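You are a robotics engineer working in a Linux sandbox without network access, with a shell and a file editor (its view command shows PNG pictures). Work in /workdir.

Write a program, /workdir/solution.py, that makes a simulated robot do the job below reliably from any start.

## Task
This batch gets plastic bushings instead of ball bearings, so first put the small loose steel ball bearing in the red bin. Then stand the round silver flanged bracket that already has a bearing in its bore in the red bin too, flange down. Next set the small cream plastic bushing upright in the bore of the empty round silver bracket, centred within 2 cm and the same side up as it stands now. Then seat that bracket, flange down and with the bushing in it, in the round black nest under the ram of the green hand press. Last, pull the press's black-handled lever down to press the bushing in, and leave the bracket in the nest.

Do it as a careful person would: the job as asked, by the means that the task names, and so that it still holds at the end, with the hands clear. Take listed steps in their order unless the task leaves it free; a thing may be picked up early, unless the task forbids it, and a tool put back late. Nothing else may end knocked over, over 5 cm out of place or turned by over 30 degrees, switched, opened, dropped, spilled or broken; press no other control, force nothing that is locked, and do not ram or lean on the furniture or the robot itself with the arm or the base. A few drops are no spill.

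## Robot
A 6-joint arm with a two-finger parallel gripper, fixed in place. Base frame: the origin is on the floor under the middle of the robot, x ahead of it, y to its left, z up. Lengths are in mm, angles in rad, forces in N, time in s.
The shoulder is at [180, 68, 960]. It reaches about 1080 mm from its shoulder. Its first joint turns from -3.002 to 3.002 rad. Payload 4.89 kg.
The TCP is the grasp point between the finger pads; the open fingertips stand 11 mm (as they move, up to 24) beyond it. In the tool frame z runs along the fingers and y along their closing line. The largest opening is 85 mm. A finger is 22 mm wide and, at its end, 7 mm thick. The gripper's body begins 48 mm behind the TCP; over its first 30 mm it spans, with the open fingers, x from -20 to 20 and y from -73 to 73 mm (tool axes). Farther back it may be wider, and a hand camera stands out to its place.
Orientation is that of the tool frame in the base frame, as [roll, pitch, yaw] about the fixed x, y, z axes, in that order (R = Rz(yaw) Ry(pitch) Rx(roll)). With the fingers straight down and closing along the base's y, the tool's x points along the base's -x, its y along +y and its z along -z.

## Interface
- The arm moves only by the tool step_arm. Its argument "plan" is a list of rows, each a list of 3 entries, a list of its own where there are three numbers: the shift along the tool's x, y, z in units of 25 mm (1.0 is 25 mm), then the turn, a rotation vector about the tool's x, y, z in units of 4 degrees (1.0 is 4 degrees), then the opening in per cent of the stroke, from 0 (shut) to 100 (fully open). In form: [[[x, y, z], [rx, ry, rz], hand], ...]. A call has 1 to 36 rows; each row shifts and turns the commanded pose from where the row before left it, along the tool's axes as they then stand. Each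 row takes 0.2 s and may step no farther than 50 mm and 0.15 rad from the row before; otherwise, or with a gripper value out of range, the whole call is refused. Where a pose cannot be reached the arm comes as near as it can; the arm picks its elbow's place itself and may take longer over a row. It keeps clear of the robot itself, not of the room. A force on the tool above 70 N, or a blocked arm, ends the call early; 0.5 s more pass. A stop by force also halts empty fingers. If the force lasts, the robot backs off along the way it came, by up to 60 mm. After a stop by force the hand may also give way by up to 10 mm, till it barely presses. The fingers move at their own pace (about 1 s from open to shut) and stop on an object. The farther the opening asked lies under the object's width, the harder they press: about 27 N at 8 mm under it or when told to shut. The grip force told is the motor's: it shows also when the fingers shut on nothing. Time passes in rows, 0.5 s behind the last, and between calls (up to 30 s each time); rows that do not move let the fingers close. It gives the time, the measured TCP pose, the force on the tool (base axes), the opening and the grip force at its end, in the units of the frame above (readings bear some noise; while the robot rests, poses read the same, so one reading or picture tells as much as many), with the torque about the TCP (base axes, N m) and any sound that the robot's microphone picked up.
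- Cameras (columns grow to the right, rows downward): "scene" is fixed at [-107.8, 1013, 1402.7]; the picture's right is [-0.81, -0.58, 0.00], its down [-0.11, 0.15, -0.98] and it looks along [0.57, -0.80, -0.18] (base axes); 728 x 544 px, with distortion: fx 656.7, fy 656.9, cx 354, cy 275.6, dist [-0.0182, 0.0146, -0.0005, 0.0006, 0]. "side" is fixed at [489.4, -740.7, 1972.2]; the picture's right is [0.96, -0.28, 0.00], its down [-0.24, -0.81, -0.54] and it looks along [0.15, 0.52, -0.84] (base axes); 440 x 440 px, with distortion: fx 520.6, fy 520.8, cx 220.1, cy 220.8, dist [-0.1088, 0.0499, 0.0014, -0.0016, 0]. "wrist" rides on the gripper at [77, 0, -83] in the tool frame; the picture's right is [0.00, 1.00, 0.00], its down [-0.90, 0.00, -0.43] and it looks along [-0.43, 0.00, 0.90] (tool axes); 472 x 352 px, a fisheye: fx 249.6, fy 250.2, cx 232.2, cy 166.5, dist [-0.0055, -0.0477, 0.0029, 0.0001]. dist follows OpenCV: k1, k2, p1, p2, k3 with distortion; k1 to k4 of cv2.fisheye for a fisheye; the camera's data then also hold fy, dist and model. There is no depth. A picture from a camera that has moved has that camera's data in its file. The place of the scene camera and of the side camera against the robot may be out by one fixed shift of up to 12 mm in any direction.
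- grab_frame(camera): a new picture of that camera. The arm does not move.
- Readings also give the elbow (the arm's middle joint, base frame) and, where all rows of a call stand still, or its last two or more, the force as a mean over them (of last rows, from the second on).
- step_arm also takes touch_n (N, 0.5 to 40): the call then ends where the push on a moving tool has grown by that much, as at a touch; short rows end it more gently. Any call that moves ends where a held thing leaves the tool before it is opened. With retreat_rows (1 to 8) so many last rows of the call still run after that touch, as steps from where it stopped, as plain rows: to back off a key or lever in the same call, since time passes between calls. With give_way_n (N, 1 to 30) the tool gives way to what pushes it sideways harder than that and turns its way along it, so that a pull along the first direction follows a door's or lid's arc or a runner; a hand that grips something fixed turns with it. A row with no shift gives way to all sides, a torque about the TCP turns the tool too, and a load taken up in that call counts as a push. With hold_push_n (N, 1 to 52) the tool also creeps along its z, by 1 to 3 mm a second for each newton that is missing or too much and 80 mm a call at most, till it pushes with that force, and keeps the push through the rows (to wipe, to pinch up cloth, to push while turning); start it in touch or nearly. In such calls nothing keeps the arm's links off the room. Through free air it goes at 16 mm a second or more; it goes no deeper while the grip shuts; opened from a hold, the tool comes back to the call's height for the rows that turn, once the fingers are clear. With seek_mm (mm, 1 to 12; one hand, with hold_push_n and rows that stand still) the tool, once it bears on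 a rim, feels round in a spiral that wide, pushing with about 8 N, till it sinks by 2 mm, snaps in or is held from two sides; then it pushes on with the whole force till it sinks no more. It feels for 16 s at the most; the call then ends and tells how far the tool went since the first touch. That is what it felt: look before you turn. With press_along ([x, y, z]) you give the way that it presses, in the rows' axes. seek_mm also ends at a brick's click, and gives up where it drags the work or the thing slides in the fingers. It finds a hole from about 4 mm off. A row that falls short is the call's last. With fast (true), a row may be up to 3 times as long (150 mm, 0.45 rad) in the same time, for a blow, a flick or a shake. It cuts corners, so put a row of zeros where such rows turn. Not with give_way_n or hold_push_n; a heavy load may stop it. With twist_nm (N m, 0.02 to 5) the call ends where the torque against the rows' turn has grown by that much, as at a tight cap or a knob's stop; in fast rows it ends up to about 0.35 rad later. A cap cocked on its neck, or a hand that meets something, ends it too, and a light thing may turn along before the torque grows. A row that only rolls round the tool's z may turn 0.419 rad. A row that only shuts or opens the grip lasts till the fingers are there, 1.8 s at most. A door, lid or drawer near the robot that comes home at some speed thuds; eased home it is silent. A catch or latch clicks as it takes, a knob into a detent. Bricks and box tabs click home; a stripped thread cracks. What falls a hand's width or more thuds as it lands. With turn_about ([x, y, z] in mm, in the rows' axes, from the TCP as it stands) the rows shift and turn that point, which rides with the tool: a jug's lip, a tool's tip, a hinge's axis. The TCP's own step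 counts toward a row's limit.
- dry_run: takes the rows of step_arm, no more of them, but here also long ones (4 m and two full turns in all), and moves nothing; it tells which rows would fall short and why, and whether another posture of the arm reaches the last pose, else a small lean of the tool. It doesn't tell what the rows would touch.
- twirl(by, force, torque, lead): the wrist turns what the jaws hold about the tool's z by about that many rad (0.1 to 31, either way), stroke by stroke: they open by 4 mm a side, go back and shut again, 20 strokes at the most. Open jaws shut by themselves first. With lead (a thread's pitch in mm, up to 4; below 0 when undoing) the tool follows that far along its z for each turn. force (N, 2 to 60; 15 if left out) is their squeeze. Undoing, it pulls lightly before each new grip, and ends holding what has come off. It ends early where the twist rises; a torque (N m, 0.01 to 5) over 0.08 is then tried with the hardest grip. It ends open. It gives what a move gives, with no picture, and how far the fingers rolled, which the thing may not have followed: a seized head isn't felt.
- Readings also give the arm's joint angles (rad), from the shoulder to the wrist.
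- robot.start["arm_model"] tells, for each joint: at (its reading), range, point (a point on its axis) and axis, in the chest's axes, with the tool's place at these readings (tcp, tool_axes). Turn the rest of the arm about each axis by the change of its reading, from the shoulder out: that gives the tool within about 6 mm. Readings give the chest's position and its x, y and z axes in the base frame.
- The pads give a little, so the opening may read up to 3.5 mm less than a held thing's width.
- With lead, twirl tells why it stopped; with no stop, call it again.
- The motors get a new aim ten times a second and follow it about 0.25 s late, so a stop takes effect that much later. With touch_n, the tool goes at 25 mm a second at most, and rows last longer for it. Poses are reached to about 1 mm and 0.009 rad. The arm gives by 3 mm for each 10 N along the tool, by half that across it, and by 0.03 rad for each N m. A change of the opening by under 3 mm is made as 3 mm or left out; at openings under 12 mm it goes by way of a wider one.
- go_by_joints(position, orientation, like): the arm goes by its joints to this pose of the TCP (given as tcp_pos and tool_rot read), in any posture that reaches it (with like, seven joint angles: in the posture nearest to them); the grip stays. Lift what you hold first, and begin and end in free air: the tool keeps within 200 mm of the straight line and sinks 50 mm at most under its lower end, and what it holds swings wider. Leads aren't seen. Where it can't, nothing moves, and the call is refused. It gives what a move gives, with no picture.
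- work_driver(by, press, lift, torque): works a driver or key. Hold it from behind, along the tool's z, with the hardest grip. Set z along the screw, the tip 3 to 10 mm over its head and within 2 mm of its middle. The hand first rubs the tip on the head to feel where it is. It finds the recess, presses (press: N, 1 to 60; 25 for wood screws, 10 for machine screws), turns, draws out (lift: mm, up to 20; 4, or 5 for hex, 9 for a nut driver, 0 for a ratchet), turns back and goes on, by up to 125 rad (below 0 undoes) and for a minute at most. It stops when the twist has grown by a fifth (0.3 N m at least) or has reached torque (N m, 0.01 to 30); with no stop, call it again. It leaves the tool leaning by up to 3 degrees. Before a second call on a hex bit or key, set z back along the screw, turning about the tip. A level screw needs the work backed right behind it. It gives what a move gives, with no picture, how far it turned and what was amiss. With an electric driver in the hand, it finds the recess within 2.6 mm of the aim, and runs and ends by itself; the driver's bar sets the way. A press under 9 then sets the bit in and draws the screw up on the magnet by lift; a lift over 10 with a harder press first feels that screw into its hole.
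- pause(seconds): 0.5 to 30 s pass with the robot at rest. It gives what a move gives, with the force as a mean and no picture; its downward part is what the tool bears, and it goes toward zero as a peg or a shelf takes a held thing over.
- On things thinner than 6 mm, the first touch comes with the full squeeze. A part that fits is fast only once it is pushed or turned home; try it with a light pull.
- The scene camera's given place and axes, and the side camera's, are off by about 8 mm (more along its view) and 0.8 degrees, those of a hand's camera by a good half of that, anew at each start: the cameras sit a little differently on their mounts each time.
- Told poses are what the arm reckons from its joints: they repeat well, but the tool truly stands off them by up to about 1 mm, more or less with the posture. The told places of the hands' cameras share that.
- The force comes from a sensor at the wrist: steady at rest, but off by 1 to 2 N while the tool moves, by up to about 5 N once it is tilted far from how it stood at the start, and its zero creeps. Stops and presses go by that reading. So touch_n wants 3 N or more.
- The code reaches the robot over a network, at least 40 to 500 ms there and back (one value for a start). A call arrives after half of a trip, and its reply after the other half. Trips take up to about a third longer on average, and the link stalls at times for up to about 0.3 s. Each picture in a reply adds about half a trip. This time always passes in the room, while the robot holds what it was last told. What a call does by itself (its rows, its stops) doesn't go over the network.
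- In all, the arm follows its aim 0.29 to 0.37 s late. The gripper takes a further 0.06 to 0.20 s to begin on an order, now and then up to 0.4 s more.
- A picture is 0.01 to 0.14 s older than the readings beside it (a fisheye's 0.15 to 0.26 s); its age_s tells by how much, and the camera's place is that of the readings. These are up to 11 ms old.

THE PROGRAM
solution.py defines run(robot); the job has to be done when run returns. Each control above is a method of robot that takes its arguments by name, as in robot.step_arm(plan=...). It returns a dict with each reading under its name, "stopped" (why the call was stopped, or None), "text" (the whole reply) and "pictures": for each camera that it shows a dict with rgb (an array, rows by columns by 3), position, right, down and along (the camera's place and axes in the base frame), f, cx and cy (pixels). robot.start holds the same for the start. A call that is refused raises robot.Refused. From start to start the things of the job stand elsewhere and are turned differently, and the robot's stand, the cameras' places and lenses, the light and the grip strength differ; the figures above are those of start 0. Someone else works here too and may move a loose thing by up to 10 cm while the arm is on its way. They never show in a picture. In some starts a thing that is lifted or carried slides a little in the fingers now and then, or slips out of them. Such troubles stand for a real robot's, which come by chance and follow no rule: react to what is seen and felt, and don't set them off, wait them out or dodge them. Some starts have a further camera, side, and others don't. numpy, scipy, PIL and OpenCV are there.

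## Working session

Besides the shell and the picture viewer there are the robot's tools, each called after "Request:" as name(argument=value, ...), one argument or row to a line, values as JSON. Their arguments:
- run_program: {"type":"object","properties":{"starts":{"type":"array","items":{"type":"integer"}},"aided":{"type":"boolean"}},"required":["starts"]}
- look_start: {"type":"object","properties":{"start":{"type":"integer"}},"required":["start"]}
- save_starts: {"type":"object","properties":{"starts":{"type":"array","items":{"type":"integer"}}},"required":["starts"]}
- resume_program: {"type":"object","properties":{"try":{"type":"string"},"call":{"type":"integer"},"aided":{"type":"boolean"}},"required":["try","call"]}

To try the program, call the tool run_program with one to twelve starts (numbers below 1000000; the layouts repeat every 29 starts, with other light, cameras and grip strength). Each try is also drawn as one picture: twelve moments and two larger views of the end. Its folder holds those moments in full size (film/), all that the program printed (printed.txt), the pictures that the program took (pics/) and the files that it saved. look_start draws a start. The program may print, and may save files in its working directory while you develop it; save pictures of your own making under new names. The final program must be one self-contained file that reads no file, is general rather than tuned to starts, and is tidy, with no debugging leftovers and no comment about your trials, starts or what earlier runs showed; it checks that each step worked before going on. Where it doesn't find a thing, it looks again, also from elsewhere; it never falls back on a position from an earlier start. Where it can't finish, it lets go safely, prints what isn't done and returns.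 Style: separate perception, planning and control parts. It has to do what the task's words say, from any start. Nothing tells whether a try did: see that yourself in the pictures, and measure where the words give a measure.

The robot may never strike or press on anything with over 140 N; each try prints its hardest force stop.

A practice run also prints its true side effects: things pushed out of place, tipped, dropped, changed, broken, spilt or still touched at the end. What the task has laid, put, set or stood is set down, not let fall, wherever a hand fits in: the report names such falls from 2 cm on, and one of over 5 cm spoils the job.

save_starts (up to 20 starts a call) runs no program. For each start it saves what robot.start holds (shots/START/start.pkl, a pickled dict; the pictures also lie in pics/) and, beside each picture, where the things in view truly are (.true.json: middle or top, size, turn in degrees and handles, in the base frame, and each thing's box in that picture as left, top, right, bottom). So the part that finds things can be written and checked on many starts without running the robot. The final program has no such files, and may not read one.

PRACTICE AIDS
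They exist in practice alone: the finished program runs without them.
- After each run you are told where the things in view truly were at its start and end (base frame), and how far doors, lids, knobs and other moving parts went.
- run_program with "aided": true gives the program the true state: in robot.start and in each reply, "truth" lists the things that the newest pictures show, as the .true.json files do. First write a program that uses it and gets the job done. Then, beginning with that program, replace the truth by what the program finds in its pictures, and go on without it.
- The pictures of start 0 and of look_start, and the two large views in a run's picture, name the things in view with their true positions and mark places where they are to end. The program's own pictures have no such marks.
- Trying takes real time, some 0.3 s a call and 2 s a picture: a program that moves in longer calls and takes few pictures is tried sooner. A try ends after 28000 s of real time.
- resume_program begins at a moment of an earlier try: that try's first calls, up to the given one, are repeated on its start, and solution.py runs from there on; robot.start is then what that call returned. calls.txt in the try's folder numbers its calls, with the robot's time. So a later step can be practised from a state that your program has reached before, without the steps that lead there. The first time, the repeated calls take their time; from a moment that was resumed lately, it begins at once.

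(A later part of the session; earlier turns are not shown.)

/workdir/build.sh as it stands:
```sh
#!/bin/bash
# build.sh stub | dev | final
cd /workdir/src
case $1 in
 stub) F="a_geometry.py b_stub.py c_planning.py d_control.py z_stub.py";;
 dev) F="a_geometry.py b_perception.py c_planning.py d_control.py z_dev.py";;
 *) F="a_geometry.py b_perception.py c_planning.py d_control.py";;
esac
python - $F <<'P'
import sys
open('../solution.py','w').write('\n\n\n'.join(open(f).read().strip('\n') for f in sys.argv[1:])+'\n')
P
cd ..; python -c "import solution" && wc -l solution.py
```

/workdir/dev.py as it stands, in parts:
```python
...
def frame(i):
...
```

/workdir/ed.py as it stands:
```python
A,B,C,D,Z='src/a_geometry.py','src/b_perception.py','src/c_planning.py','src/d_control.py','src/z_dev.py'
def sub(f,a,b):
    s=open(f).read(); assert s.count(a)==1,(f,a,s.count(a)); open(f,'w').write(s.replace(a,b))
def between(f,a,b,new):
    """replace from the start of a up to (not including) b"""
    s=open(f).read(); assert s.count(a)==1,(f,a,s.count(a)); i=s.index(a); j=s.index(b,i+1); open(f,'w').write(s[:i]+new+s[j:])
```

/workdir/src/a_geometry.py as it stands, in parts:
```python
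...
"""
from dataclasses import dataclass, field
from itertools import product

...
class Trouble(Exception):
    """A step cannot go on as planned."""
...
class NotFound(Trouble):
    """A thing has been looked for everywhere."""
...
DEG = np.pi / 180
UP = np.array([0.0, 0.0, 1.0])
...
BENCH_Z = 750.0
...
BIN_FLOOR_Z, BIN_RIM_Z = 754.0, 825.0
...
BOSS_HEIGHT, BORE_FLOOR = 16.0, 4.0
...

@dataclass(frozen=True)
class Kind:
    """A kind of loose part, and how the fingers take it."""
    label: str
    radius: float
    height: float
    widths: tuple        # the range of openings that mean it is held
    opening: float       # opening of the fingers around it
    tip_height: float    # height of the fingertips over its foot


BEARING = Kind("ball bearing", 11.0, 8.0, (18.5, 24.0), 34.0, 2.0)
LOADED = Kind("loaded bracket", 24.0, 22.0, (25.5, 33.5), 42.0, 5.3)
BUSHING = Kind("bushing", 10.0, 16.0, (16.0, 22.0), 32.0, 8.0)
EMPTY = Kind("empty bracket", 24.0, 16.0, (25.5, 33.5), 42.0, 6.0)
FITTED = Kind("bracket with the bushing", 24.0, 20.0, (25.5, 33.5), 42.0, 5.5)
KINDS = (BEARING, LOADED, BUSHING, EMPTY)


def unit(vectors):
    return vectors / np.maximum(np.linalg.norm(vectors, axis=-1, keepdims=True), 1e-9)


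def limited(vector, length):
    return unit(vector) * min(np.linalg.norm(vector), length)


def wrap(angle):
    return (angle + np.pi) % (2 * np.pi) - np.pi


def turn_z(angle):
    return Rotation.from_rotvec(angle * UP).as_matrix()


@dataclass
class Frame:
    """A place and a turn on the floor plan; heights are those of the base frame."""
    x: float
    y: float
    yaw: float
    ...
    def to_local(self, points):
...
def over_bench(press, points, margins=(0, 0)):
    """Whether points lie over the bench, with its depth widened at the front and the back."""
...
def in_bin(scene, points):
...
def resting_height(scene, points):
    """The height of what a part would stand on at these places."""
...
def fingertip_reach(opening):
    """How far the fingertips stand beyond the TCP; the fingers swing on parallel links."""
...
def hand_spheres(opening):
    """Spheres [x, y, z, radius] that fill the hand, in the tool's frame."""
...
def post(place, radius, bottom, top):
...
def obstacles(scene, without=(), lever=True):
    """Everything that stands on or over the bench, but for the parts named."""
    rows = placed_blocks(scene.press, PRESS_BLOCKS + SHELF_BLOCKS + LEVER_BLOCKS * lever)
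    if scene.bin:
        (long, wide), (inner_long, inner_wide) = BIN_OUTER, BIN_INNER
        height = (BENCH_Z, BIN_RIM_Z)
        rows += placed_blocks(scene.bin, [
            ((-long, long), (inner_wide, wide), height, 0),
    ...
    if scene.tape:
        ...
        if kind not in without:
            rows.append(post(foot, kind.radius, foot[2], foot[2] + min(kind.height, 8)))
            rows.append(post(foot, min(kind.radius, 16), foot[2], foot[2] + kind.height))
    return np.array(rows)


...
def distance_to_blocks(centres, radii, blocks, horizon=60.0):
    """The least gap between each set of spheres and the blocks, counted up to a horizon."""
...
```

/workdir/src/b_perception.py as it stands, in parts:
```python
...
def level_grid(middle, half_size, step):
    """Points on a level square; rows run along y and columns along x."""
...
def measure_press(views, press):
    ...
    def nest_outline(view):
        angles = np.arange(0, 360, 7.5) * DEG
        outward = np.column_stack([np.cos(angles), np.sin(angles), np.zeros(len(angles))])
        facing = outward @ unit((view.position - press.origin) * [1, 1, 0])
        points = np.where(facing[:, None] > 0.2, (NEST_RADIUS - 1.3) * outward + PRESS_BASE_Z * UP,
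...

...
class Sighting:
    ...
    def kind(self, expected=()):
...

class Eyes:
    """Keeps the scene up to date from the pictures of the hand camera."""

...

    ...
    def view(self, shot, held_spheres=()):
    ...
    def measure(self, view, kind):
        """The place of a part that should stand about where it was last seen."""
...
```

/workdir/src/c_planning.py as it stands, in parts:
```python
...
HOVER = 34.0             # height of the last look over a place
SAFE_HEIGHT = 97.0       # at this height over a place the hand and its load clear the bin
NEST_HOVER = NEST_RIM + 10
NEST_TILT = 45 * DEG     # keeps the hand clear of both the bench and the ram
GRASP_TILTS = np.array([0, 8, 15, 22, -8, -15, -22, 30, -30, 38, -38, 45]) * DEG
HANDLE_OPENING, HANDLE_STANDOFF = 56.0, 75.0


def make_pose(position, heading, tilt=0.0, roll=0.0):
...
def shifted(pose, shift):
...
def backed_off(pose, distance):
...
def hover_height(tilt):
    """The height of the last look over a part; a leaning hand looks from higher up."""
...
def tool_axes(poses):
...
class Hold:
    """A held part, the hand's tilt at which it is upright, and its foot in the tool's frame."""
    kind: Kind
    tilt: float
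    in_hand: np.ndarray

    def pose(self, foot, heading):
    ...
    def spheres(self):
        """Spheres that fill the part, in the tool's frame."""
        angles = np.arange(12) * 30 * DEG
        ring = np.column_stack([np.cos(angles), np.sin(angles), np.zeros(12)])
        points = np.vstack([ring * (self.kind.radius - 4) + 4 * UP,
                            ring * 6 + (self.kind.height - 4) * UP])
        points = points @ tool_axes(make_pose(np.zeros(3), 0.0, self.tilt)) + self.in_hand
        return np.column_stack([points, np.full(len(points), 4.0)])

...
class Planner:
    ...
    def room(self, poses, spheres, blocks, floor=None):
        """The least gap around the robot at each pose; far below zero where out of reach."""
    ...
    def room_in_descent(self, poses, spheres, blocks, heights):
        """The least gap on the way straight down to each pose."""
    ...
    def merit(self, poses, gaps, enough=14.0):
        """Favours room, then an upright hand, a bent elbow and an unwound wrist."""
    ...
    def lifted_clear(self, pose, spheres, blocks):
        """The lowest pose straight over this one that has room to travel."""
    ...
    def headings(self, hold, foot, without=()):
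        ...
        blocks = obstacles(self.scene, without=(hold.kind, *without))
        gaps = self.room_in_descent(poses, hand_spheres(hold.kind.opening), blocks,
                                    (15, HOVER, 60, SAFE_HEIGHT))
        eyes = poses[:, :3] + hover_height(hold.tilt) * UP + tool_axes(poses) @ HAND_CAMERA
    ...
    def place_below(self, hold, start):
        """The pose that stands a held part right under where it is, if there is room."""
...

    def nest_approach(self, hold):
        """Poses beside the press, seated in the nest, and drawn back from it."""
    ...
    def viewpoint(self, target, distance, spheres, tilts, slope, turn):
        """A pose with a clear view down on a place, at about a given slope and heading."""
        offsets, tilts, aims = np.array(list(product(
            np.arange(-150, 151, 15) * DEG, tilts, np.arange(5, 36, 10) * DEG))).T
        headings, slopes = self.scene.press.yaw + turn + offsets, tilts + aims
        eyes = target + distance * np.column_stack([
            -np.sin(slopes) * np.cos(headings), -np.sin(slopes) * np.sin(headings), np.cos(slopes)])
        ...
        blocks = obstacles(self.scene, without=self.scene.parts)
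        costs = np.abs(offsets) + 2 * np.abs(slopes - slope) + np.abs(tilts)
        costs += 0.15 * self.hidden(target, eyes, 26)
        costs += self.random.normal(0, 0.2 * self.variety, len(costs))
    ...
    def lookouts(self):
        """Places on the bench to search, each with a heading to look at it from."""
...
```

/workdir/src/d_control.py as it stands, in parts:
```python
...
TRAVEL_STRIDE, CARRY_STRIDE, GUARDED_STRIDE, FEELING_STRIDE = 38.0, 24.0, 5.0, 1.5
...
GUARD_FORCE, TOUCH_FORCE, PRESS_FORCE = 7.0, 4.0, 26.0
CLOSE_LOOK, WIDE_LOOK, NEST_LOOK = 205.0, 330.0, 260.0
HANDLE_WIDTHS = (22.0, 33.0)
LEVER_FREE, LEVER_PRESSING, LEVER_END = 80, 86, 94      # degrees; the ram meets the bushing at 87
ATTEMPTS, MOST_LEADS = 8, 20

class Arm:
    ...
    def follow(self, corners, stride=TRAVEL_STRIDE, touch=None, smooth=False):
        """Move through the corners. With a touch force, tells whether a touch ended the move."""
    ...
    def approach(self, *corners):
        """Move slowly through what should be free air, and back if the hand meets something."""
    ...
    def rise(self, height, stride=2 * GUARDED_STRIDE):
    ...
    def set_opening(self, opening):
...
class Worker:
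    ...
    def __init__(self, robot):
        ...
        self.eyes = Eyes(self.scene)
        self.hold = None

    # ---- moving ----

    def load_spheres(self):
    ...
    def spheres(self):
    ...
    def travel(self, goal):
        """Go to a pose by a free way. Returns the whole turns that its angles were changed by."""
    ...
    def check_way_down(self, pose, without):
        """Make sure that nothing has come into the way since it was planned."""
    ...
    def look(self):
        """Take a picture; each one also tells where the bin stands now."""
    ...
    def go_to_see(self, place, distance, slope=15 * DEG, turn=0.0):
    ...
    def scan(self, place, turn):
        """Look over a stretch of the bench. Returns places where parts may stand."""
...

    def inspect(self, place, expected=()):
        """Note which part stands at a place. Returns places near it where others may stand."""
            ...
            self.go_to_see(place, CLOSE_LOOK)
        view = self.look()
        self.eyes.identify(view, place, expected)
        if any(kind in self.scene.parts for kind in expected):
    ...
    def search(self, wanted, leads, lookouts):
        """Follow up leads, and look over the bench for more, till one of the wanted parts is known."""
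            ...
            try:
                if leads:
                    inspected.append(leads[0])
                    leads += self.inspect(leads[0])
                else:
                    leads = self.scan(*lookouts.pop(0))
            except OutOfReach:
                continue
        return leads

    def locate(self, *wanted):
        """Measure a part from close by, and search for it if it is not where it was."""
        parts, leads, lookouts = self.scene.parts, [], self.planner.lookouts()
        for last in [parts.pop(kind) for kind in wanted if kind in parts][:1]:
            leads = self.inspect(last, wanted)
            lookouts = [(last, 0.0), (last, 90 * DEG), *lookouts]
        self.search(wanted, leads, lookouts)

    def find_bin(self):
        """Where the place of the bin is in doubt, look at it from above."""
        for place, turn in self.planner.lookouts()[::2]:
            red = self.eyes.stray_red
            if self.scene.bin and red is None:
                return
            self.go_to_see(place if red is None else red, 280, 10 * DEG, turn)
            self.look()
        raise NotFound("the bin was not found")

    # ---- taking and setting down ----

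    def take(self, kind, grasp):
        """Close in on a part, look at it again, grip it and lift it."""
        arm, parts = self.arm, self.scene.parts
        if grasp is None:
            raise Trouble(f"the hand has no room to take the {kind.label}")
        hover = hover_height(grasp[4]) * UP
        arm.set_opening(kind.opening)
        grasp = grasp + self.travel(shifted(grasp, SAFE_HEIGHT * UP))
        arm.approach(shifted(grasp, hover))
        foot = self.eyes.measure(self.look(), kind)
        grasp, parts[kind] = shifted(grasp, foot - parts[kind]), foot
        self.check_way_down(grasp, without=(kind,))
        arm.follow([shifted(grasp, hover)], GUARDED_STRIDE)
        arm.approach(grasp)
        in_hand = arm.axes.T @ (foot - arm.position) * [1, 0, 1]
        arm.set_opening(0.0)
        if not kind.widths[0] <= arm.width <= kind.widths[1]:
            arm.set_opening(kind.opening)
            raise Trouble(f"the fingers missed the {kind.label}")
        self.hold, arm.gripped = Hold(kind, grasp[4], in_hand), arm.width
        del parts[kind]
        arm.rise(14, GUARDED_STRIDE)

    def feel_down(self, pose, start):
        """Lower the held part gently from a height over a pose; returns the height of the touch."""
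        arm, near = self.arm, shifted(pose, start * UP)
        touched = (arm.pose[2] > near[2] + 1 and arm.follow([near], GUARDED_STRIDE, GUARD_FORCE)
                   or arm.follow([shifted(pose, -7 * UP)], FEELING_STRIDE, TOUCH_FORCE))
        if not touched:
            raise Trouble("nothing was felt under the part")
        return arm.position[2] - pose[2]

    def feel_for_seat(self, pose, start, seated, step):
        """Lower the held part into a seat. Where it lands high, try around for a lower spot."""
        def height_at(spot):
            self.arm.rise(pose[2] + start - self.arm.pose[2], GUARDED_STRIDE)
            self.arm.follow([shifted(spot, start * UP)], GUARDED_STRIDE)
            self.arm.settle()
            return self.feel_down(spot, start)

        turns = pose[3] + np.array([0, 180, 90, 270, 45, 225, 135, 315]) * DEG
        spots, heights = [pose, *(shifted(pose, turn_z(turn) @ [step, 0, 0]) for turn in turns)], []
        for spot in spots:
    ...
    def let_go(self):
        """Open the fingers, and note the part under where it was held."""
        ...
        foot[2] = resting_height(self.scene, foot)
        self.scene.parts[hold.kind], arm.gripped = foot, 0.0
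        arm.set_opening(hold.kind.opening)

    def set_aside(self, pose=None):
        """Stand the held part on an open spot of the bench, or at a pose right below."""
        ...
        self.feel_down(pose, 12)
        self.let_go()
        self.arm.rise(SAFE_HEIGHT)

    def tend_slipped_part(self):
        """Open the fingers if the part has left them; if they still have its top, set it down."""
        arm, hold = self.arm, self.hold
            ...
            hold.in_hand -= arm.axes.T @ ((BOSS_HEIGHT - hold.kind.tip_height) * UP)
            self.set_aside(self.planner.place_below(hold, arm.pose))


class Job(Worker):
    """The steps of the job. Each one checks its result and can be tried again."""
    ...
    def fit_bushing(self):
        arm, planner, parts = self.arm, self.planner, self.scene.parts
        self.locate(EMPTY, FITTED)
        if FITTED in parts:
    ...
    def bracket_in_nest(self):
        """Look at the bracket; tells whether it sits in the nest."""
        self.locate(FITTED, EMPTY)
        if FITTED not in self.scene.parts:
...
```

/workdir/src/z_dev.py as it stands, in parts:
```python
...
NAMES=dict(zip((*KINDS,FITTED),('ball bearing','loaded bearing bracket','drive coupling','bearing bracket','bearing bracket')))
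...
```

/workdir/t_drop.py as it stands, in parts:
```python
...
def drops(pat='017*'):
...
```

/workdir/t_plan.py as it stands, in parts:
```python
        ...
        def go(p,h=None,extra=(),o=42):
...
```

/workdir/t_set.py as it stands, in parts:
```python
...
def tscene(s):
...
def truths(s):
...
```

```bash
cd /workdir; cp -r src src_bak4; python - <<'E'
from ed import *
sub(A,"from dataclasses import dataclass, field\n","from dataclasses import dataclass, field, replace\n")
between(A,'''@dataclass(frozen=True)
class Kind:''','''KINDS = ''','''@dataclass(frozen=True)
class Kind:
    """A kind of loose part, and how the fingers take it."""
    label: str
    discs: tuple         # its shape from the foot up: the radius, bottom and top of each disc
    widths: tuple        # the range of openings that mean it is held
    opening: float       # opening of the fingers around it
    tip_height: float    # height of the fingertips over its foot

    @property
    def radius(self):
        return self.discs[0][0]

    @property
    def height(self):
        return self.discs[-1][2]

    @property
    def fallen(self):
        """The same part while it is not known to be upright; then it is taken by its rim."""
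        width = 2 * self.radius
        return replace(self, widths=(width - 5, width + 2), opening=width + 14, tip_height=0.0)


BRACKET = (24.0, 0.0, 4.0), (14.7, 4.0, BOSS_HEIGHT)
BEARING = Kind("ball bearing", ((11.0, 0.0, 8.0),), (18.5, 24.0), 34.0, 2.0)
LOADED = Kind("loaded bracket", (*BRACKET, (11.0, 16.0, 22.0)), (25.5, 33.5), 42.0, 5.3)
BUSHING = Kind("bushing", ((10.0, 0.0, 6.0), (8.2, 6.0, 16.0)), (16.0, 22.0), 32.0, 8.0)
EMPTY = Kind("empty bracket", (*BRACKET, (11.0, 16.0, 16.0)), (25.5, 33.5), 42.0, 6.0)
FITTED = Kind("bracket with the bushing", (*BRACKET, (8.2, 16.0, 20.0)), (25.5, 33.5), 42.0, 5.5)
''')
sub(A,'''def turn_z(angle):''','''def circle(count):
    """Points around the level unit circle."""
    angles = np.arange(count) * 2 * np.pi / count
    return np.column_stack([np.cos(angles), np.sin(angles), np.zeros(count)])


def turn_z(angle):''')
sub(B,'''        angles = np.arange(0, 360, 7.5) * DEG
        outward = np.column_stack([np.cos(angles), np.sin(angles), np.zeros(len(angles))])
''','''        outward = circle(48)
''')
sub(C,'''        angles = np.arange(12) * 30 * DEG
        ring = np.column_stack([np.cos(angles), np.sin(angles), np.zeros(12)])
        points = np.vstack([ring * (self.kind.radius - 4) + 4 * UP,
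                            ring * 6 + (self.kind.height - 4) * UP])
''','''        points = np.vstack([circle(12) * (self.kind.radius - 4) + 4 * UP,
                            circle(12) * 6 + (self.kind.height - 4) * UP])
''')
sub(B,'''class Eyes:
''','''@dataclass
class Lie:
    """How a part has come to rest on a level: the middle of its foot, and the way its top points."""
    foot: np.ndarray
    axis: np.ndarray
    level: float
    score: float

    @property
    def lean(self):
        return np.arccos(min(self.axis[2], 1.0))

    @property
    def middle(self):
        return self.foot + 8 * self.axis


class RestingPoses:
    """The ways in which a part can come to rest, to be compared with pictures."""

    FLANGED_LEANS, PLAIN_LEANS = (15, 28, 42, 56, 100, 112, 125, 140, 160), (45, 90)

    def __init__(self, kind):
        leans = self.FLANGED_LEANS if kind.radius > kind.height + 1 > 10 else self.PLAIN_LEANS
        turns = [(0, 0), (0, 180)] + [
            (bearing, lean) for lean in leans for bearing in
            np.linspace(0, 360, int(24.5 * np.sin(lean * DEG) ** 0.7), endpoint=False)]
        axes = Rotation.from_euler("ZY", turns, degrees=True).as_matrix()
        rims = np.array([[circle(32) * radius + height * UP for height in ends]
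                         for radius, *ends in kind.discs])
        rims = np.einsum("aij,depj->adepi", axes, rims)
        self.axes, self.feet = axes[:, :, 2], -rims[..., 2].min((1, 2, 3))[:, None] * UP
        self.rims = rims + self.feet[:, None, None, None]
        self.step, self.level = max(kind.radius / 24, 0.6), 0.6 * kind.radius
        self.half = int(1.9 * kind.radius / self.step)

    def drawing(self, rims, axis, eye):
        """The patch that a part covers on the level through its middle, and its edges there."""
        flat = eye + (rims - eye) * (self.level - eye[2]) / (rims[..., 2:] - eye[2])
        pixels = np.round((flat[..., :2] / self.step + self.half) * 16).astype(np.int32)
        facing = int(axis @ (eye - rims[0].mean((0, 1))) > 0)
        faces, edges = np.zeros((2 * self.half + 1,) * 2, np.float32), 0.0
        for ends in pixels[::2 * facing - 1]:
            cv2.fillConvexPoly(faces, cv2.convexHull(ends.reshape(-1, 2)), 1.0, shift=4)
            cv2.fillConvexPoly(faces, cv2.convexHull(ends[facing]), 2.0, shift=4)
        patch, faces = (cv2.GaussianBlur(image, (0, 0), 0.8) for image in (np.sign(faces), faces))
        for image, weight in ((patch, 0.7), (faces, 0.3)):
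            slope_y, slope_x = np.gradient(image)
            slopes = slope_x + 1j * slope_y
            edges += weight * slopes ** 2 / np.maximum(np.abs(slopes), np.abs(slopes) ** 2 / 0.35 + 1e-6)
        girth = self.half * np.pi
        return patch, edges / (np.abs(edges).sum() / girth) ** 0.75 / girth

    def scores(self, view, middle, reach):
        """Places near a given one, and for each pose how well the picture shows it there."""
        def planes(edges):
            return np.dstack([edges.real, edges.imag]).astype(np.float32)

        grid = level_grid(middle + self.level * UP, reach + self.half * self.step, self.step)
        light, edges, clear = view.edges(grid, self.step)
        edges, scores = planes(edges), []
        for rims, axis in zip(self.rims, self.axes):
            patch, outline = self.drawing(rims, axis, view.position - middle)
            scores.append(cv2.matchTemplate(edges, planes(outline), cv2.TM_CCORR)
                          + 0.5 * cv2.matchTemplate(light, patch, cv2.TM_CCOEFF_NORMED))
        inner = np.s_[self.half:-self.half, self.half:-self.half]
        return grid[inner] - self.level * UP, np.array(scores) * clear[inner]

    def best(self, views, middle, reach, blocks):
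        """The pose near a place, and clear of other things, that most looks like all the views."""
        grids, scores = zip(*(self.scores(view, middle, reach) for view in views))
        scores = np.mean(scores, axis=0)
        scores[0] += 0.03      # upright is the likeliest
        tops = grids[0].reshape(-1, 1, 3) + self.level * UP
        scores *= distance_to_blocks(tops, np.zeros(1), blocks).reshape(scores.shape[1:]) > -2
        pose, *at = np.unravel_index(np.argmax(scores), scores.shape)
        return Lie(grids[0][tuple(at)] + self.feet[pose], self.axes[pose], middle[2], scores.max())


class Eyes:
''')
s=open(B).read()
s+='''
    def lies(self, views, kind, place, tiles):
        """How a part may lie around a place, judged square by square, the likeliest first."""
        scene, poses, found = self.scene, RestingPoses(kind), []
        blocks = obstacles(scene, without=(kind.fallen,))
        for tile in level_grid(place, 48 * (tiles // 2), 48).reshape(-1, 3):
            for level in np.unique(resting_height(scene, level_grid(tile, 24, 12))):
                lie = poses.best(views, tile * [1, 1, 0] + level * UP, 25, blocks)
                if (resting_height(scene, lie.middle) > level - 1
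                        and over_bench(scene.press, lie.middle, (4, 20))):
                    found.append(lie)
        return sorted(found, key=lambda lie: -lie.score)
'''
open(B,'w').write(s)
E
cat > t_lie.py <<'E'
from t_drop import *
from multiprocessing import Pool
def one(c):
    k=c['kind']; s0=c['S'][0]; sc=tscene(s0); P=np.array(c['t']['centre'],float); sc.parts={a:b for a,b in truths({**s0,'now':list(NAMES.values())}).items() if a is not k}
    E=Eyes(sc); V=[view(s) for s in c['S'][1:4]]; t=time.time()
    L=E.lies(V,k,P+[13,-9,0],int(sys.argv[1]))
    far=[l for l in L if np.linalg.norm(l.middle-P)>1.5*k.radius]
    return f"{c['run'][9:]} {k.label[:5]} {c['t']['tilt']:3d} got {L[0].lean/DEG:3.0f} err {np.linalg.norm(L[0].middle-P):.1f} score {L[0].score:.2f} false {[(round(float(l.score),2),sc.press.to_local(l.middle).round().astype(int).tolist(),bool(in_bin(sc,l.middle))) for l in far[:2]]} {time.time()-t:.0f}s"
if __name__=='__main__':
    cv2.setNumThreads(1)
    D=[c for c in sorted(drops(),key=lambda c:c['kind'].label) if not(c['run']=='017_start138' and c['kind'] is BUSHING)]
    with Pool(2) as p: print('\n'.join(p.map(one,D,1)))
E
time python t_lie.py 5
```

```text
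134 bushi  90 got  90 err 1.1 score 1.10 false [(0.45, [-5, 418, 760], False), (0.42, [91, 649, 760], False)] 9s
135 bushi  90 got  90 err 1.6 score 0.99 false [(0.52, [5, 418, 760], False), (0.43, [18, 588, 760], False)] 9s
136 bushi  90 got  90 err 1.6 score 1.01 false [(0.4, [-3, 421, 760], False), (0.4, [1, 421, 760], False)] 9s
137 bushi  90 got  90 err 1.3 score 1.06 false [(0.43, [164, 696, 760], False), (0.35, [98, 651, 760], False)] 9s
139 bushi 180 got 180 err 1.0 score 1.19 false [(0.58, [-1, 416, 758], False), (0.4, [-16, 370, 760], False)] 9s
140 bushi 180 got 180 err 2.3 score 1.24 false [(0.59, [-1, 414, 760], False), (0.44, [18, 485, 760], False)] 9s
142 bushi  90 got  90 err 1.4 score 1.08 false [(0.52, [-48, 451, 763], False), (0.41, [-65, 637, 760], False)] 9s
130 empty   0 got   0 err 1.4 score 0.78 false [(0.33, [-70, 233, 767], False), (0.31, [-70, 241, 771], False)] 36s
131 empty   0 got   0 err 1.4 score 0.69 false [(0.32, [-70, 295, 771], False), (0.31, [-16, 327, 758], False)] 36s
134 empty   0 got   0 err 2.8 score 0.80 false [(0.45, [-53, 58, 793], False), (0.39, [-54, 121, 771], False)] 63s
135 empty   0 got   0 err 0.0 score 0.82 false [(0.5, [-57, -50, 793], False), (0.48, [-59, -32, 801], False)] 56s
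136 empty   0 got   0 err 1.0 score 0.71 false [(0.43, [-54, 59, 793], False), (0.36, [-61, -21, 808], False)] 51s
137 empty   0 got   0 err 1.0 score 0.71 false [(0.44, [22, 66, 806], False), (0.44, [-63, -26, 806], False)] 59s
138 empty 180 got 180 err 1.0 score 0.99 false [(0.43, [104, 19, 808], False), (0.4, [127, 71, 773], False)] 56s
139 empty   0 got   0 err 1.4 score 0.75 false [(0.39, [-59, -35, 808], False), (0.38, [32, 56, 802], False)] 64s
140 empty 180 got 180 err 2.8 score 1.06 false [(0.44, [-49, 55, 793], False), (0.44, [-52, 52, 793], False)] 60s
142 empty   0 got   0 err 2.0 score 0.91 false [(0.5, [16, 67, 806], False), (0.47, [15, 62, 806], False)] 58s
130 loade   0 got 125 err 12.7 score 0.51 false [(0.4, [254, 570, 774], False), (0.39, [262, 584, 771], False)] 57s
131 loade 164 got 160 err 0.4 score 1.03 false [(0.33, [253, 357, 771], False), (0.32, [254, 375, 768], False)] 52s
133 loade 180 got 180 err 1.0 score 1.16 false [(0.38, [124, 232, 774], False), (0.36, [123, 237, 774], False)] 58s
136 loade 124 got 125 err 3.7 score 0.50 false [(0.48, [229, 320, 774], False), (0.42, [214, 309, 774], False)] 52s
137 loade 124 got 125 err 0.4 score 0.67 false [(0.38, [201, 271, 774], False), (0.34, [195, 271, 774], False)] 58s
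138 loade 180 got 180 err 0.0 score 1.05 false [(0.34, [189, 321, 773], False), (0.34, [183, 325, 773], False)] 53s
139 loade 124 got 125 err 1.6 score 0.55 false [(0.4, [178, 247, 774], False), (0.37, [172, 244, 774], False)] 54s
140 loade 141 got 140 err 2.3 score 0.70 false [(0.37, [259, 283, 767], False), (0.35, [210, 325, 774], False)] 59s
142 loade 180 got 180 err 1.0 score 0.83 false [(0.45, [261, 166, 767], False), (0.41, [252, 151, 768], False)] 49s
real	9m30.058s
user	18m5.157s
sys	0m2.434s
```

```bash
cd /workdir; cat > t_tmp.py <<'E'
from t_drop import *
c=[c for c in drops() if c['run']=='017_start130' and c['kind'] is LOADED][0]
s0=c['S'][0]; sc=tscene(s0); P=np.array(c['t']['centre'],float); print(c['t'],truths({**s0,'now':list(NAMES.values())}),sc.bin.to_local(P))
V=[view(s) for s in c['S'][1:4]]
sc.parts={a:b for a,b in truths({**s0,'now':list(NAMES.values())}).items() if a is not LOADED}
for l in Eyes(sc).lies(V,LOADED,P,1): print(l)
sc.parts={}
for l in Eyes(sc).lies(V,LOADED,P,1): print(l)
E
python t_tmp.py
```

```text
{'name': 'loaded bearing bracket', 'centre': [922.0, 127.0, 762.0], 'size': [48.0, 46.0, 16.0], 'yaw': 114.0, 'tilt': 0, 'foot_top_z': [754.0, 770.0]} {Kind(label='ball bearing', discs=((11.0, 0.0, 8.0),), widths=(18.5, 24.0), opening=34.0, tip_height=2.0): array([ 708., -134.,  750.]), Kind(label='loaded bracket', discs=((24.0, 0.0, 4.0), (14.7, 4.0, 16.0), (11.0, 16.0, 22.0)), widths=(25.5, 33.5), opening=42.0, tip_height=5.3): array([922., 127., 754.]), Kind(label='bushing', discs=((10.0, 0.0, 6.0), (8.2, 6.0, 16.0)), widths=(16.0, 22.0), opening=32.0, tip_height=8.0): array([945., -52., 750.]), Kind(label='empty bracket', discs=((24.0, 0.0, 4.0), (14.7, 4.0, 16.0), (11.0, 16.0, 16.0)), widths=(25.5, 33.5), opening=42.0, tip_height=6.0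): array([ 767., -124.,  750.])} [  5.81 -11.67 762.  ]
Lie(foot=array([921., 127., 754.]), axis=array([0., 0., 1.]), level=np.float64(754.0), score=np.float32(0.87785125))
Lie(foot=array([921., 127., 754.]), axis=array([0., 0., 1.]), level=np.float64(754.0), score=np.float32(0.87785125))
```

```bash
cd /workdir; python - <<'E'
from ed import *
sub(A,'''    tip_height: float    # height of the fingertips over its foot

''','''    tip_height: float    # height of the fingertips over its foot
    upright: bool = True

''')
sub(A,'''opening=width + 14, tip_height=0.0)
''','''opening=width + 14, upright=False)

    def bulk(self):
        """The radii and heights of posts that take up its room."""
        if not self.upright:
            return [(self.radius + 4, 2 * self.radius)]
        return [(self.radius, 8.0), (min(self.radius, 16.0), self.height)]
''')
sub(A,'''            rows.append(post(foot, kind.radius, foot[2], foot[2] + min(kind.height, 8)))
            rows.append(post(foot, min(kind.radius, 16), foot[2], foot[2] + kind.height))
''','''            rows += [post(foot, radius, foot[2], foot[2] + top) for radius, top in kind.bulk()]
''')
sub(B,'''    FLANGED_LEANS, PLAIN_LEANS = (15, 28, 42, 56, 100, 112, 125, 140, 160), (45, 90)

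    def __init__(self, kind):
        leans = self.FLANGED_LEANS if kind.radius > kind.height + 1 > 10 else self.PLAIN_LEANS
''','''    def __init__(self, kind):
        flanged = kind.discs[:2] == BRACKET
        leans = (15, 28, 42, 56, 100, 112, 125, 140, 160) if flanged else (45, 90)
        self.least_score, self.sure_score = (0.46, 0.62) if flanged else (0.66, 0.85)
''')
sub(B,".reshape(scores.shape[1:]) > -2",".reshape(scores.shape[1:]) > -1")
between(B,'''
    def lies(self''','''        return sorted(found, key=lambda lie''','''
    def lie(self, views, kind, place, reach):
        """How a part lies near a place, judged square by square from the middle out, or None."""
        scene, poses, best = self.scene, RestingPoses(kind), None
        blocks = obstacles(scene, without=(kind.fallen,))
        squares = level_grid(place * [1, 1, 0], reach, 48).reshape(-1, 3)
        for square in sorted(squares, key=lambda square: np.linalg.norm((square - place)[:2])):
            for level in np.unique(resting_height(scene, level_grid(square, 24, 12))):
                lie = poses.best(views, square + level * UP, 25, blocks)
                if (lie.score > (best.score if best else poses.least_score)
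                        and resting_height(scene, lie.middle) >= level
                        and over_bench(scene.press, lie.middle, (4, 20))):
                    best = lie
            if best and best.score > poses.sure_score:
                break
        return best
''')
sub(B,"        return sorted(found, key=lambda lie: -lie.score)\n","")
sub(B,'''    @property
    def middle(self):
        return self.foot + 8 * self.axis
''','''    @property
    def middle(self):
        return self.foot + 8 * self.axis

    @property
    def place(self):
        return np.append(self.middle[:2], self.level)
''')
sub(B,'''and resting_height(scene, lie.middle) >= level
                        and over_bench(scene.press, lie.middle, (4, 20))''','''and resting_height(scene, lie.place) >= level
                        and over_bench(scene.press, lie.place, (4, 20))''')
sub(B,'''    @property
    def middle(self):
        return self.foot + 8 * self.axis

''','')
sub(B,"        return np.append(self.middle[:2], self.level)",'''        """The spot on the level under its middle."""
        return np.append((self.foot + 8 * self.axis)[:2], self.level)''')

sub(C,"HANDLE_OPENING, HANDLE_STANDOFF = 56.0, 75.0\n","TURNING_TILTS = np.linspace(-55, 42, 13) * DEG      # a fallen part is turned between two of these\nHANDLE_OPENING, HANDLE_STANDOFF = 56.0, 75.0\n")
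sub(C,'''    """A held part, the hand's tilt at which it is upright, and its foot in the tool's frame."""
    kind: Kind
    tilt: float
    in_hand: np.ndarray
''','''    """A held part."""
    kind: Kind
    tilt: float              # the hand's tilt for setting it down
    in_hand: np.ndarray      # its foot in the tool's frame
    lean: float = 0.0        # how far it still leans forward at that tilt
''')
sub(C,'''        points = points @ tool_axes(make_pose(np.zeros(3), 0.0, self.tilt)) + self.in_hand
        return np.column_stack([points, np.full(len(points), 4.0)])''','''        upright = tool_axes(make_pose(np.zeros(3), 0.0, self.tilt + self.lean))
        return np.column_stack([points @ upright + self.in_hand, np.full(len(points), 4.0)])''')
sub(C,'''    def nest_approach(self, hold):''','''    def turning_grasp(self, kind, lie):
        """The grasp of a fallen part that lets the hand turn it nearest to upright, and the hold."""
        headings, tilts, depths = np.array([
            (heading, tilt, depth) for heading, tilt, depth
            in product(np.arange(0, 360, 7.5) * DEG, TURNING_TILTS, (0.5, 3, 6))
            if abs(lie.axis @ [-np.sin(heading), np.cos(heading), 0]) < 0.26]).T
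        rim = lie.foot + np.mean(kind.discs[0][1:]) * lie.axis
        poses = np.array([backed_off(make_pose(rim, heading, tilt), reach) for heading, tilt, reach
                          in zip(headings, tilts, fingertip_reach(2 * kind.radius) - depths)])
        axes = tool_axes(poses)
        across, forward = axes[:, :, 1] @ lie.axis, np.cross(axes[:, :, 1], UP) @ lie.axis
        uprights = wrap(tilts + np.arctan2(forward, lie.axis[2]))
        leans = uprights - np.clip(uprights, *TURNING_TILTS[[0, -1]])

        gaps = self.room_in_descent(poses, hand_spheres(kind.opening),
                                    obstacles(self.scene, without=(kind,)), DESCENT)
        shut = self.room(poses, hand_spheres(2 * kind.radius), [], floor=BENCH_Z - lie.level)
        merits = (self.merit(poses, np.where(shut > 2.5, gaps, 0), enough=10.0)
                  - 0.35 * np.abs(leans) / DEG - 15 * np.abs(across) + 0.8 * depths)
        best = np.argmax(merits)
        if not np.isfinite(merits[best]):
            return None, None
        in_hand = (lie.foot - poses[best, :3]) @ axes[best]
        return poses[best], Hold(kind, uprights[best] - leans[best], in_hand, leans[best])

    def nest_approach(self, hold):''')
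sub(C,'''hand_spheres(hold.kind.opening), blocks,
                                    (15, HOVER, 60, SAFE_HEIGHT))''','''hand_spheres(hold.kind.opening), blocks, DESCENT)''')
sub(C,"NEST_HOVER = ","DESCENT = (15, HOVER, 60, SAFE_HEIGHT)\nNEST_HOVER = ")
sub(C,'''        """A pose with a clear view down on a place, at about a given slope and heading."""
        offsets, tilts, aims = np.array(list(product(
            np.arange(-150, 151, 15) * DEG, tilts, np.arange(5, 36, 10) * DEG))).T
        headings, slopes = self.scene.press.yaw + turn + offsets, tilts + aims
        eyes = target + distance * np.column_stack([''','''        """A pose with a clear view down on a place, at about a given distance, slope and heading."""
        offsets, tilts, aims, farther = np.array(list(product(
            np.arange(-150, 151, 15) * DEG, tilts, np.arange(5, 36, 10) * DEG, (0, 40, 90)))).T
        headings, slopes = self.scene.press.yaw + turn + offsets, tilts + aims
        eyes = target + (distance + farther[:, None]) * np.column_stack([''')
sub(C,"costs = np.abs(offsets) + 2 * np.abs(slopes - slope) + np.abs(tilts)\n","costs = np.abs(offsets) + 2 * np.abs(slopes - slope) + np.abs(tilts) + farther / 30\n")

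sub(D,"CLOSE_LOOK, WIDE_LOOK, NEST_LOOK = 205.0, 330.0, 260.0","CLOSEST_LOOK, CLOSE_LOOK, NEST_LOOK, WIDE_LOOK = 160.0, 205.0, 260.0, 330.0")
sub(D,"ATTEMPTS, MOST_LEADS = 8, 20","ATTEMPTS, MOST_LEADS, MOST_TURNS = 8, 20, 5")
sub(D,'''        self.hold = None

    # ---- moving''','''        self.hold = None
        self.releases = []       # where parts have left the fingers, the latest first

    # ---- moving''')
between(D,'''    def inspect(self, place, expected=()):''','''        view = self.look()
        self.eyes.identify''','''    def inspect(self, place, expected=(), turn=0.0):
        """Note which part stands at a place. Returns places near it where others may stand."""
        if place[2] > BIN_FLOOR_Z:
            self.go_to_see(place, NEST_LOOK, 40 * DEG, turn)
        else:
            self.go_to_see(place, CLOSE_LOOK, 15 * DEG, turn)
''')
between(D,'''    def locate(self, *wanted):''','''    def find_bin(self):''','''    def locate(self, *wanted):
        """Measure a part from close by, and search for it if it is not where it was."""
        parts = self.scene.parts
        if not any(kind in parts for kind in wanted):
            self.stand_up(wanted[0])
        last, leads = [parts.pop(kind) for kind in wanted if kind in parts][0], []
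        for turn in (0.0, -90 * DEG):
            if not any(kind in parts for kind in wanted):
                leads += self.inspect(last, wanted, turn)
        self.search(wanted, leads, [(last, 0.0), (last, 90 * DEG), *self.planner.lookouts()])

    def examine(self, kind, place, distance, reach):
        """How a part lies near a place, as seen from three sides, or None."""
        self.scene.parts[kind.fallen], views = place, []
        for turn in np.array([20, -100, 140]) * DEG:
            with suppress(OutOfReach):
                self.go_to_see(place, distance, 30 * DEG, turn)
                views.append(self.look())
        return self.eyes.lie(views, kind, place, reach) if views else None

    def find_fallen(self, kind):
        """Look for a part that may lie any way up, first where parts were last let go."""
        for place in self.releases[:3] + [place for place, turn in self.planner.lookouts() if not turn]:
            lie = self.examine(kind, place, CLOSE_LOOK + 30, reach=100)
            lie = lie and self.examine(kind, lie.place, CLOSEST_LOOK, reach=0)
            if lie:
                self.scene.parts[kind.fallen] = lie.place
                return lie
        raise NotFound(f"the {kind.label} was not found")

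''')
between(D,'''        arm, parts = self.arm, self.scene.parts
        if grasp is None:''','''    def feel_down(''','''        arm, parts = self.arm, self.scene.parts
        grasp = self.reach_over(kind, grasp)
        hover = hover_height(grasp[4]) * UP
        arm.approach(shifted(grasp, hover))
        foot = self.eyes.measure(self.look(), kind)
        grasp, parts[kind] = shifted(grasp, foot - parts[kind]), foot
        self.check_way_down(grasp, without=(kind,))
        arm.follow([shifted(grasp, hover)], GUARDED_STRIDE)
        arm.approach(grasp)
        self.grip(Hold(kind, grasp[4], arm.axes.T @ (foot - arm.position) * [1, 0, 1]))

    def reach_over(self, kind, grasp):
        """Bring the open hand over a grasp, and return that grasp as the arm will come to it."""
        if grasp is None:
            raise Trouble(f"the hand has no room to take the {kind.label}")
        self.arm.set_opening(kind.opening)
        return grasp + self.travel(shifted(grasp, SAFE_HEIGHT * UP))

    def grip(self, hold):
        arm, kind = self.arm, hold.kind
        arm.set_opening(0.0)
        if not kind.widths[0] <= arm.width <= kind.widths[1]:
            arm.set_opening(kind.opening)
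            raise Trouble(f"the fingers missed the {kind.label}")
        self.hold, arm.gripped = hold, arm.width
        del self.scene.parts[kind]
        arm.rise(14, GUARDED_STRIDE)

    def stand_up(self, kind):
        """Find a part that has fallen or gone missing, and turn it till it stands upright."""
        parts = self.scene.parts
        for _ in range(MOST_TURNS):
            lie = self.find_fallen(kind)
            grasp, hold = self.planner.turning_grasp(kind.fallen, lie)
            if lie.lean < (1 if hold else 30) * DEG:
                parts[kind] = parts.pop(kind.fallen)
                return
            self.arm.approach(self.reach_over(kind.fallen, grasp))
            self.grip(hold)
            self.set_aside()
        raise Trouble(f"the {kind.label} does not stand upright")

''')
sub(D,'''        self.scene.parts[hold.kind], arm.gripped = foot, 0.0
''','''        self.scene.parts[hold.kind], arm.gripped = foot, 0.0
        self.releases.insert(0, foot)
''')
sub(D,'''        self.let_go()
        self.arm.rise(SAFE_HEIGHT)

    def tend''','''        self.let_go()
        clear, _ = self.planner.lifted_clear(self.arm.pose, self.spheres(), obstacles(self.scene))
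        self.arm.follow([clear], 2 * GUARDED_STRIDE)

    def tend''')
sub(D,'''            self.set_aside(self.planner.place_below(hold, arm.pose))
''','''            self.set_aside(self.planner.place_below(hold, arm.pose))
        if hold.kind is not BEARING:      # the others may have come to rest any way up
            del self.scene.parts[hold.kind]
''')
sub(D,"self.locate(FITTED, EMPTY)","self.locate(EMPTY, FITTED)")
sub(A,"from dataclasses","from contextlib import suppress\nfrom dataclasses")
sub(D,'''            try:
                if leads:
                    inspected.append(leads[0])
                    leads += self.inspect(leads[0])
                else:
                    leads = self.scan(*lookouts.pop(0))
            except OutOfReach:
                continue
''','''            with suppress(OutOfReach):
                if leads:
                    inspected.append(leads[0])
                    leads += self.inspect(leads[0])
                else:
                    leads = self.scan(*lookouts.pop(0))
''')
E
./build.sh final; cat t_plan.py | head -60
```

```text
1944 solution.py
import dev,time,sys,pickle
for f in ('a_geometry','b_perception','c_planning'): exec(compile(open(f'src/{f}.py').read(),f,'exec'))
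np.set_printoptions(suppress=True,precision=2,linewidth=170)
def scene_of(i):
    T=dev.truth(i); R,o=dev.frame(i); s=Scene(); s.press=Frame(o[0],o[1],np.arctan2(R[1,0],R[0,0]))
    b=T['red reject bin']; s.bin=Frame(*b['centre'][:2],b['yaw']*DEG); s.tape=Frame(*s.press.to_base([30,-200 if i%29==16 else -170,0])[:2],0)
    for k,n in zip(KINDS,('ball bearing','loaded bearing bracket','drive coupling','bearing bracket')): s.parts[k]=np.array([*T[n]['centre'][:2],750.])
    return s
if __name__=='__main__':
    for i in eval(sys.argv[1]):
        t0=time.time(); st=dev.load(i); s=scene_of(i); P=Planner(Kinematics(st),s); cur=make_pose(st['tcp_pos'],0); out=[]; TL=np.array([0,15,30,45])*DEG
        def d(p,k):
            if p is None: raise Trouble('no grasp '+k.label)
            return '(t%d g%d)'%(round(p[4]/DEG),P.room(p,hand_spheres(k.opening),obstacles(s,(k,EMPTY) if k is BUSHING else (k,)))[0])
        def go(p,h=None,extra=(),o=42):
            global cur
            sp=np.vstack([hand_spheres(28),h.spheres()]) if h else hand_spheres(o)
            w=P.way(cur,p,sp,bool(h)); L=np.linalg.norm(np.diff(w,axis=0)[:,:3],axis=1).sum()-np.linalg.norm(cur[:3]-p[:3])
            if h: out.append('w%d^%d_%d'%(L,np.array(w)[:,2].max()-750,np.linalg.norm((w[2]-w[1])[:2]))+('!OFF' if not over_bench(s.press,np.array(w)[2:-1,:3],(-10,0)).all() else ''))
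            elif L>200: out.append('e%d'%L)
            cur=w[-1]
        def see(p,dist,slope,turn=0,o=42):
            v=P.viewpoint(p,dist,hand_spheres(o),TL,slope*DEG,turn*DEG); go(v,o=o); e=v[:3]+tool_axes(v)@HAND_CAMERA-p; sl=np.arccos(e[2]/dist)/DEG
            if abs(sl-slope)>16: out.append('s%d/%d'%(sl,slope))
        try:
            go(P.overview(),o=85); N=s.press.to_base([0,0,NEST_Z]); see(N,270,40,o=85); see(N,270,35,-60,o=85)
            for p,t in P.lookouts()[:3]: see(p,330,20,o=85)
            for k in KINDS: see(s.parts[k],205,15,o=85)
            for k in (BEARING,LOADED):
                g=P.grasp(k,P.bin_places); out.append(d(g,k)); go(shifted(g,SAFE_HEIGHT*UP)); cur=shifted(cur,(14-SAFE_HEIGHT)*UP); h=Hold(k,g[4],tool_axes(g).T@(s.parts.pop(k)-g[:3])); out+=["OFFMID"]*bool(np.linalg.norm(h.in_hand-planned_hold(k,g[4],0).in_hand)>1)
                p=P.choose(*P.bin_places(h),cur); go(shifted(p,SAFE_HEIGHT*UP),h,bin_leeway(s)); s.parts[k]=p[:3]+tool_axes(p)@h.in_hand; out.append(d(p,k)); see(s.parts[k],205,15)
            k=BUSHING; g=P.grasp(k,P.bore_places); out.append(d(g,k)); go(shifted(g,SAFE_HEIGHT*UP)); cur=shifted(cur,(14-SAFE_HEIGHT)*UP); h=Hold(k,g[4],tool_axes(g).T@(s.parts.pop(k)-g[:3])); out+=["OFFMID"]*bool(np.linalg.norm(h.in_hand-planned_hold(k,g[4],0).in_hand)>1)
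            p=P.choose(*P.bore_places(h),cur); out.append(d(p,k)); go(shifted(p,HOVER*UP),h); s.parts[FITTED]=s.parts.pop(EMPTY)
            k=FITTED; g=P.grasp(k,tilts=[NEST_TILT]); out.append(d(g,k)); go(shifted(g,SAFE_HEIGHT*UP)); cur=shifted(cur,(14-SAFE_HEIGHT)*UP); h=Hold(k,g[4],tool_axes(g).T@(s.parts.pop(k)-g[:3])); out+=["OFFMID"]*bool(np.linalg.norm(h.in_hand-planned_hold(k,g[4],0).in_hand)>1)
            a=P.nest_approach(h); go(a[0],h); out.append('nest h%d g%d'%(wrap(a[1][3]-s.press.yaw)/DEG,P.room_along([a[0],shifted(a[1],NEST_HOVER*UP)],hand_spheres(42),obstacles(s)))); cur=a[2]+cur-a[0]; see(N,260,40)
            g=P.lever_grip(); arc=P.lever_arc(np.linspace(0,LEVER_TRAVEL,11),*g); go(backed_off(arc[0],75),o=56); see(N,260,40,o=56); go(P.overview())
        except Trouble as e: out.append('TROUBLE '+str(e))
        print(i,' '.join(out),'%.0fs'%(time.time()-t0),flush=True)
```

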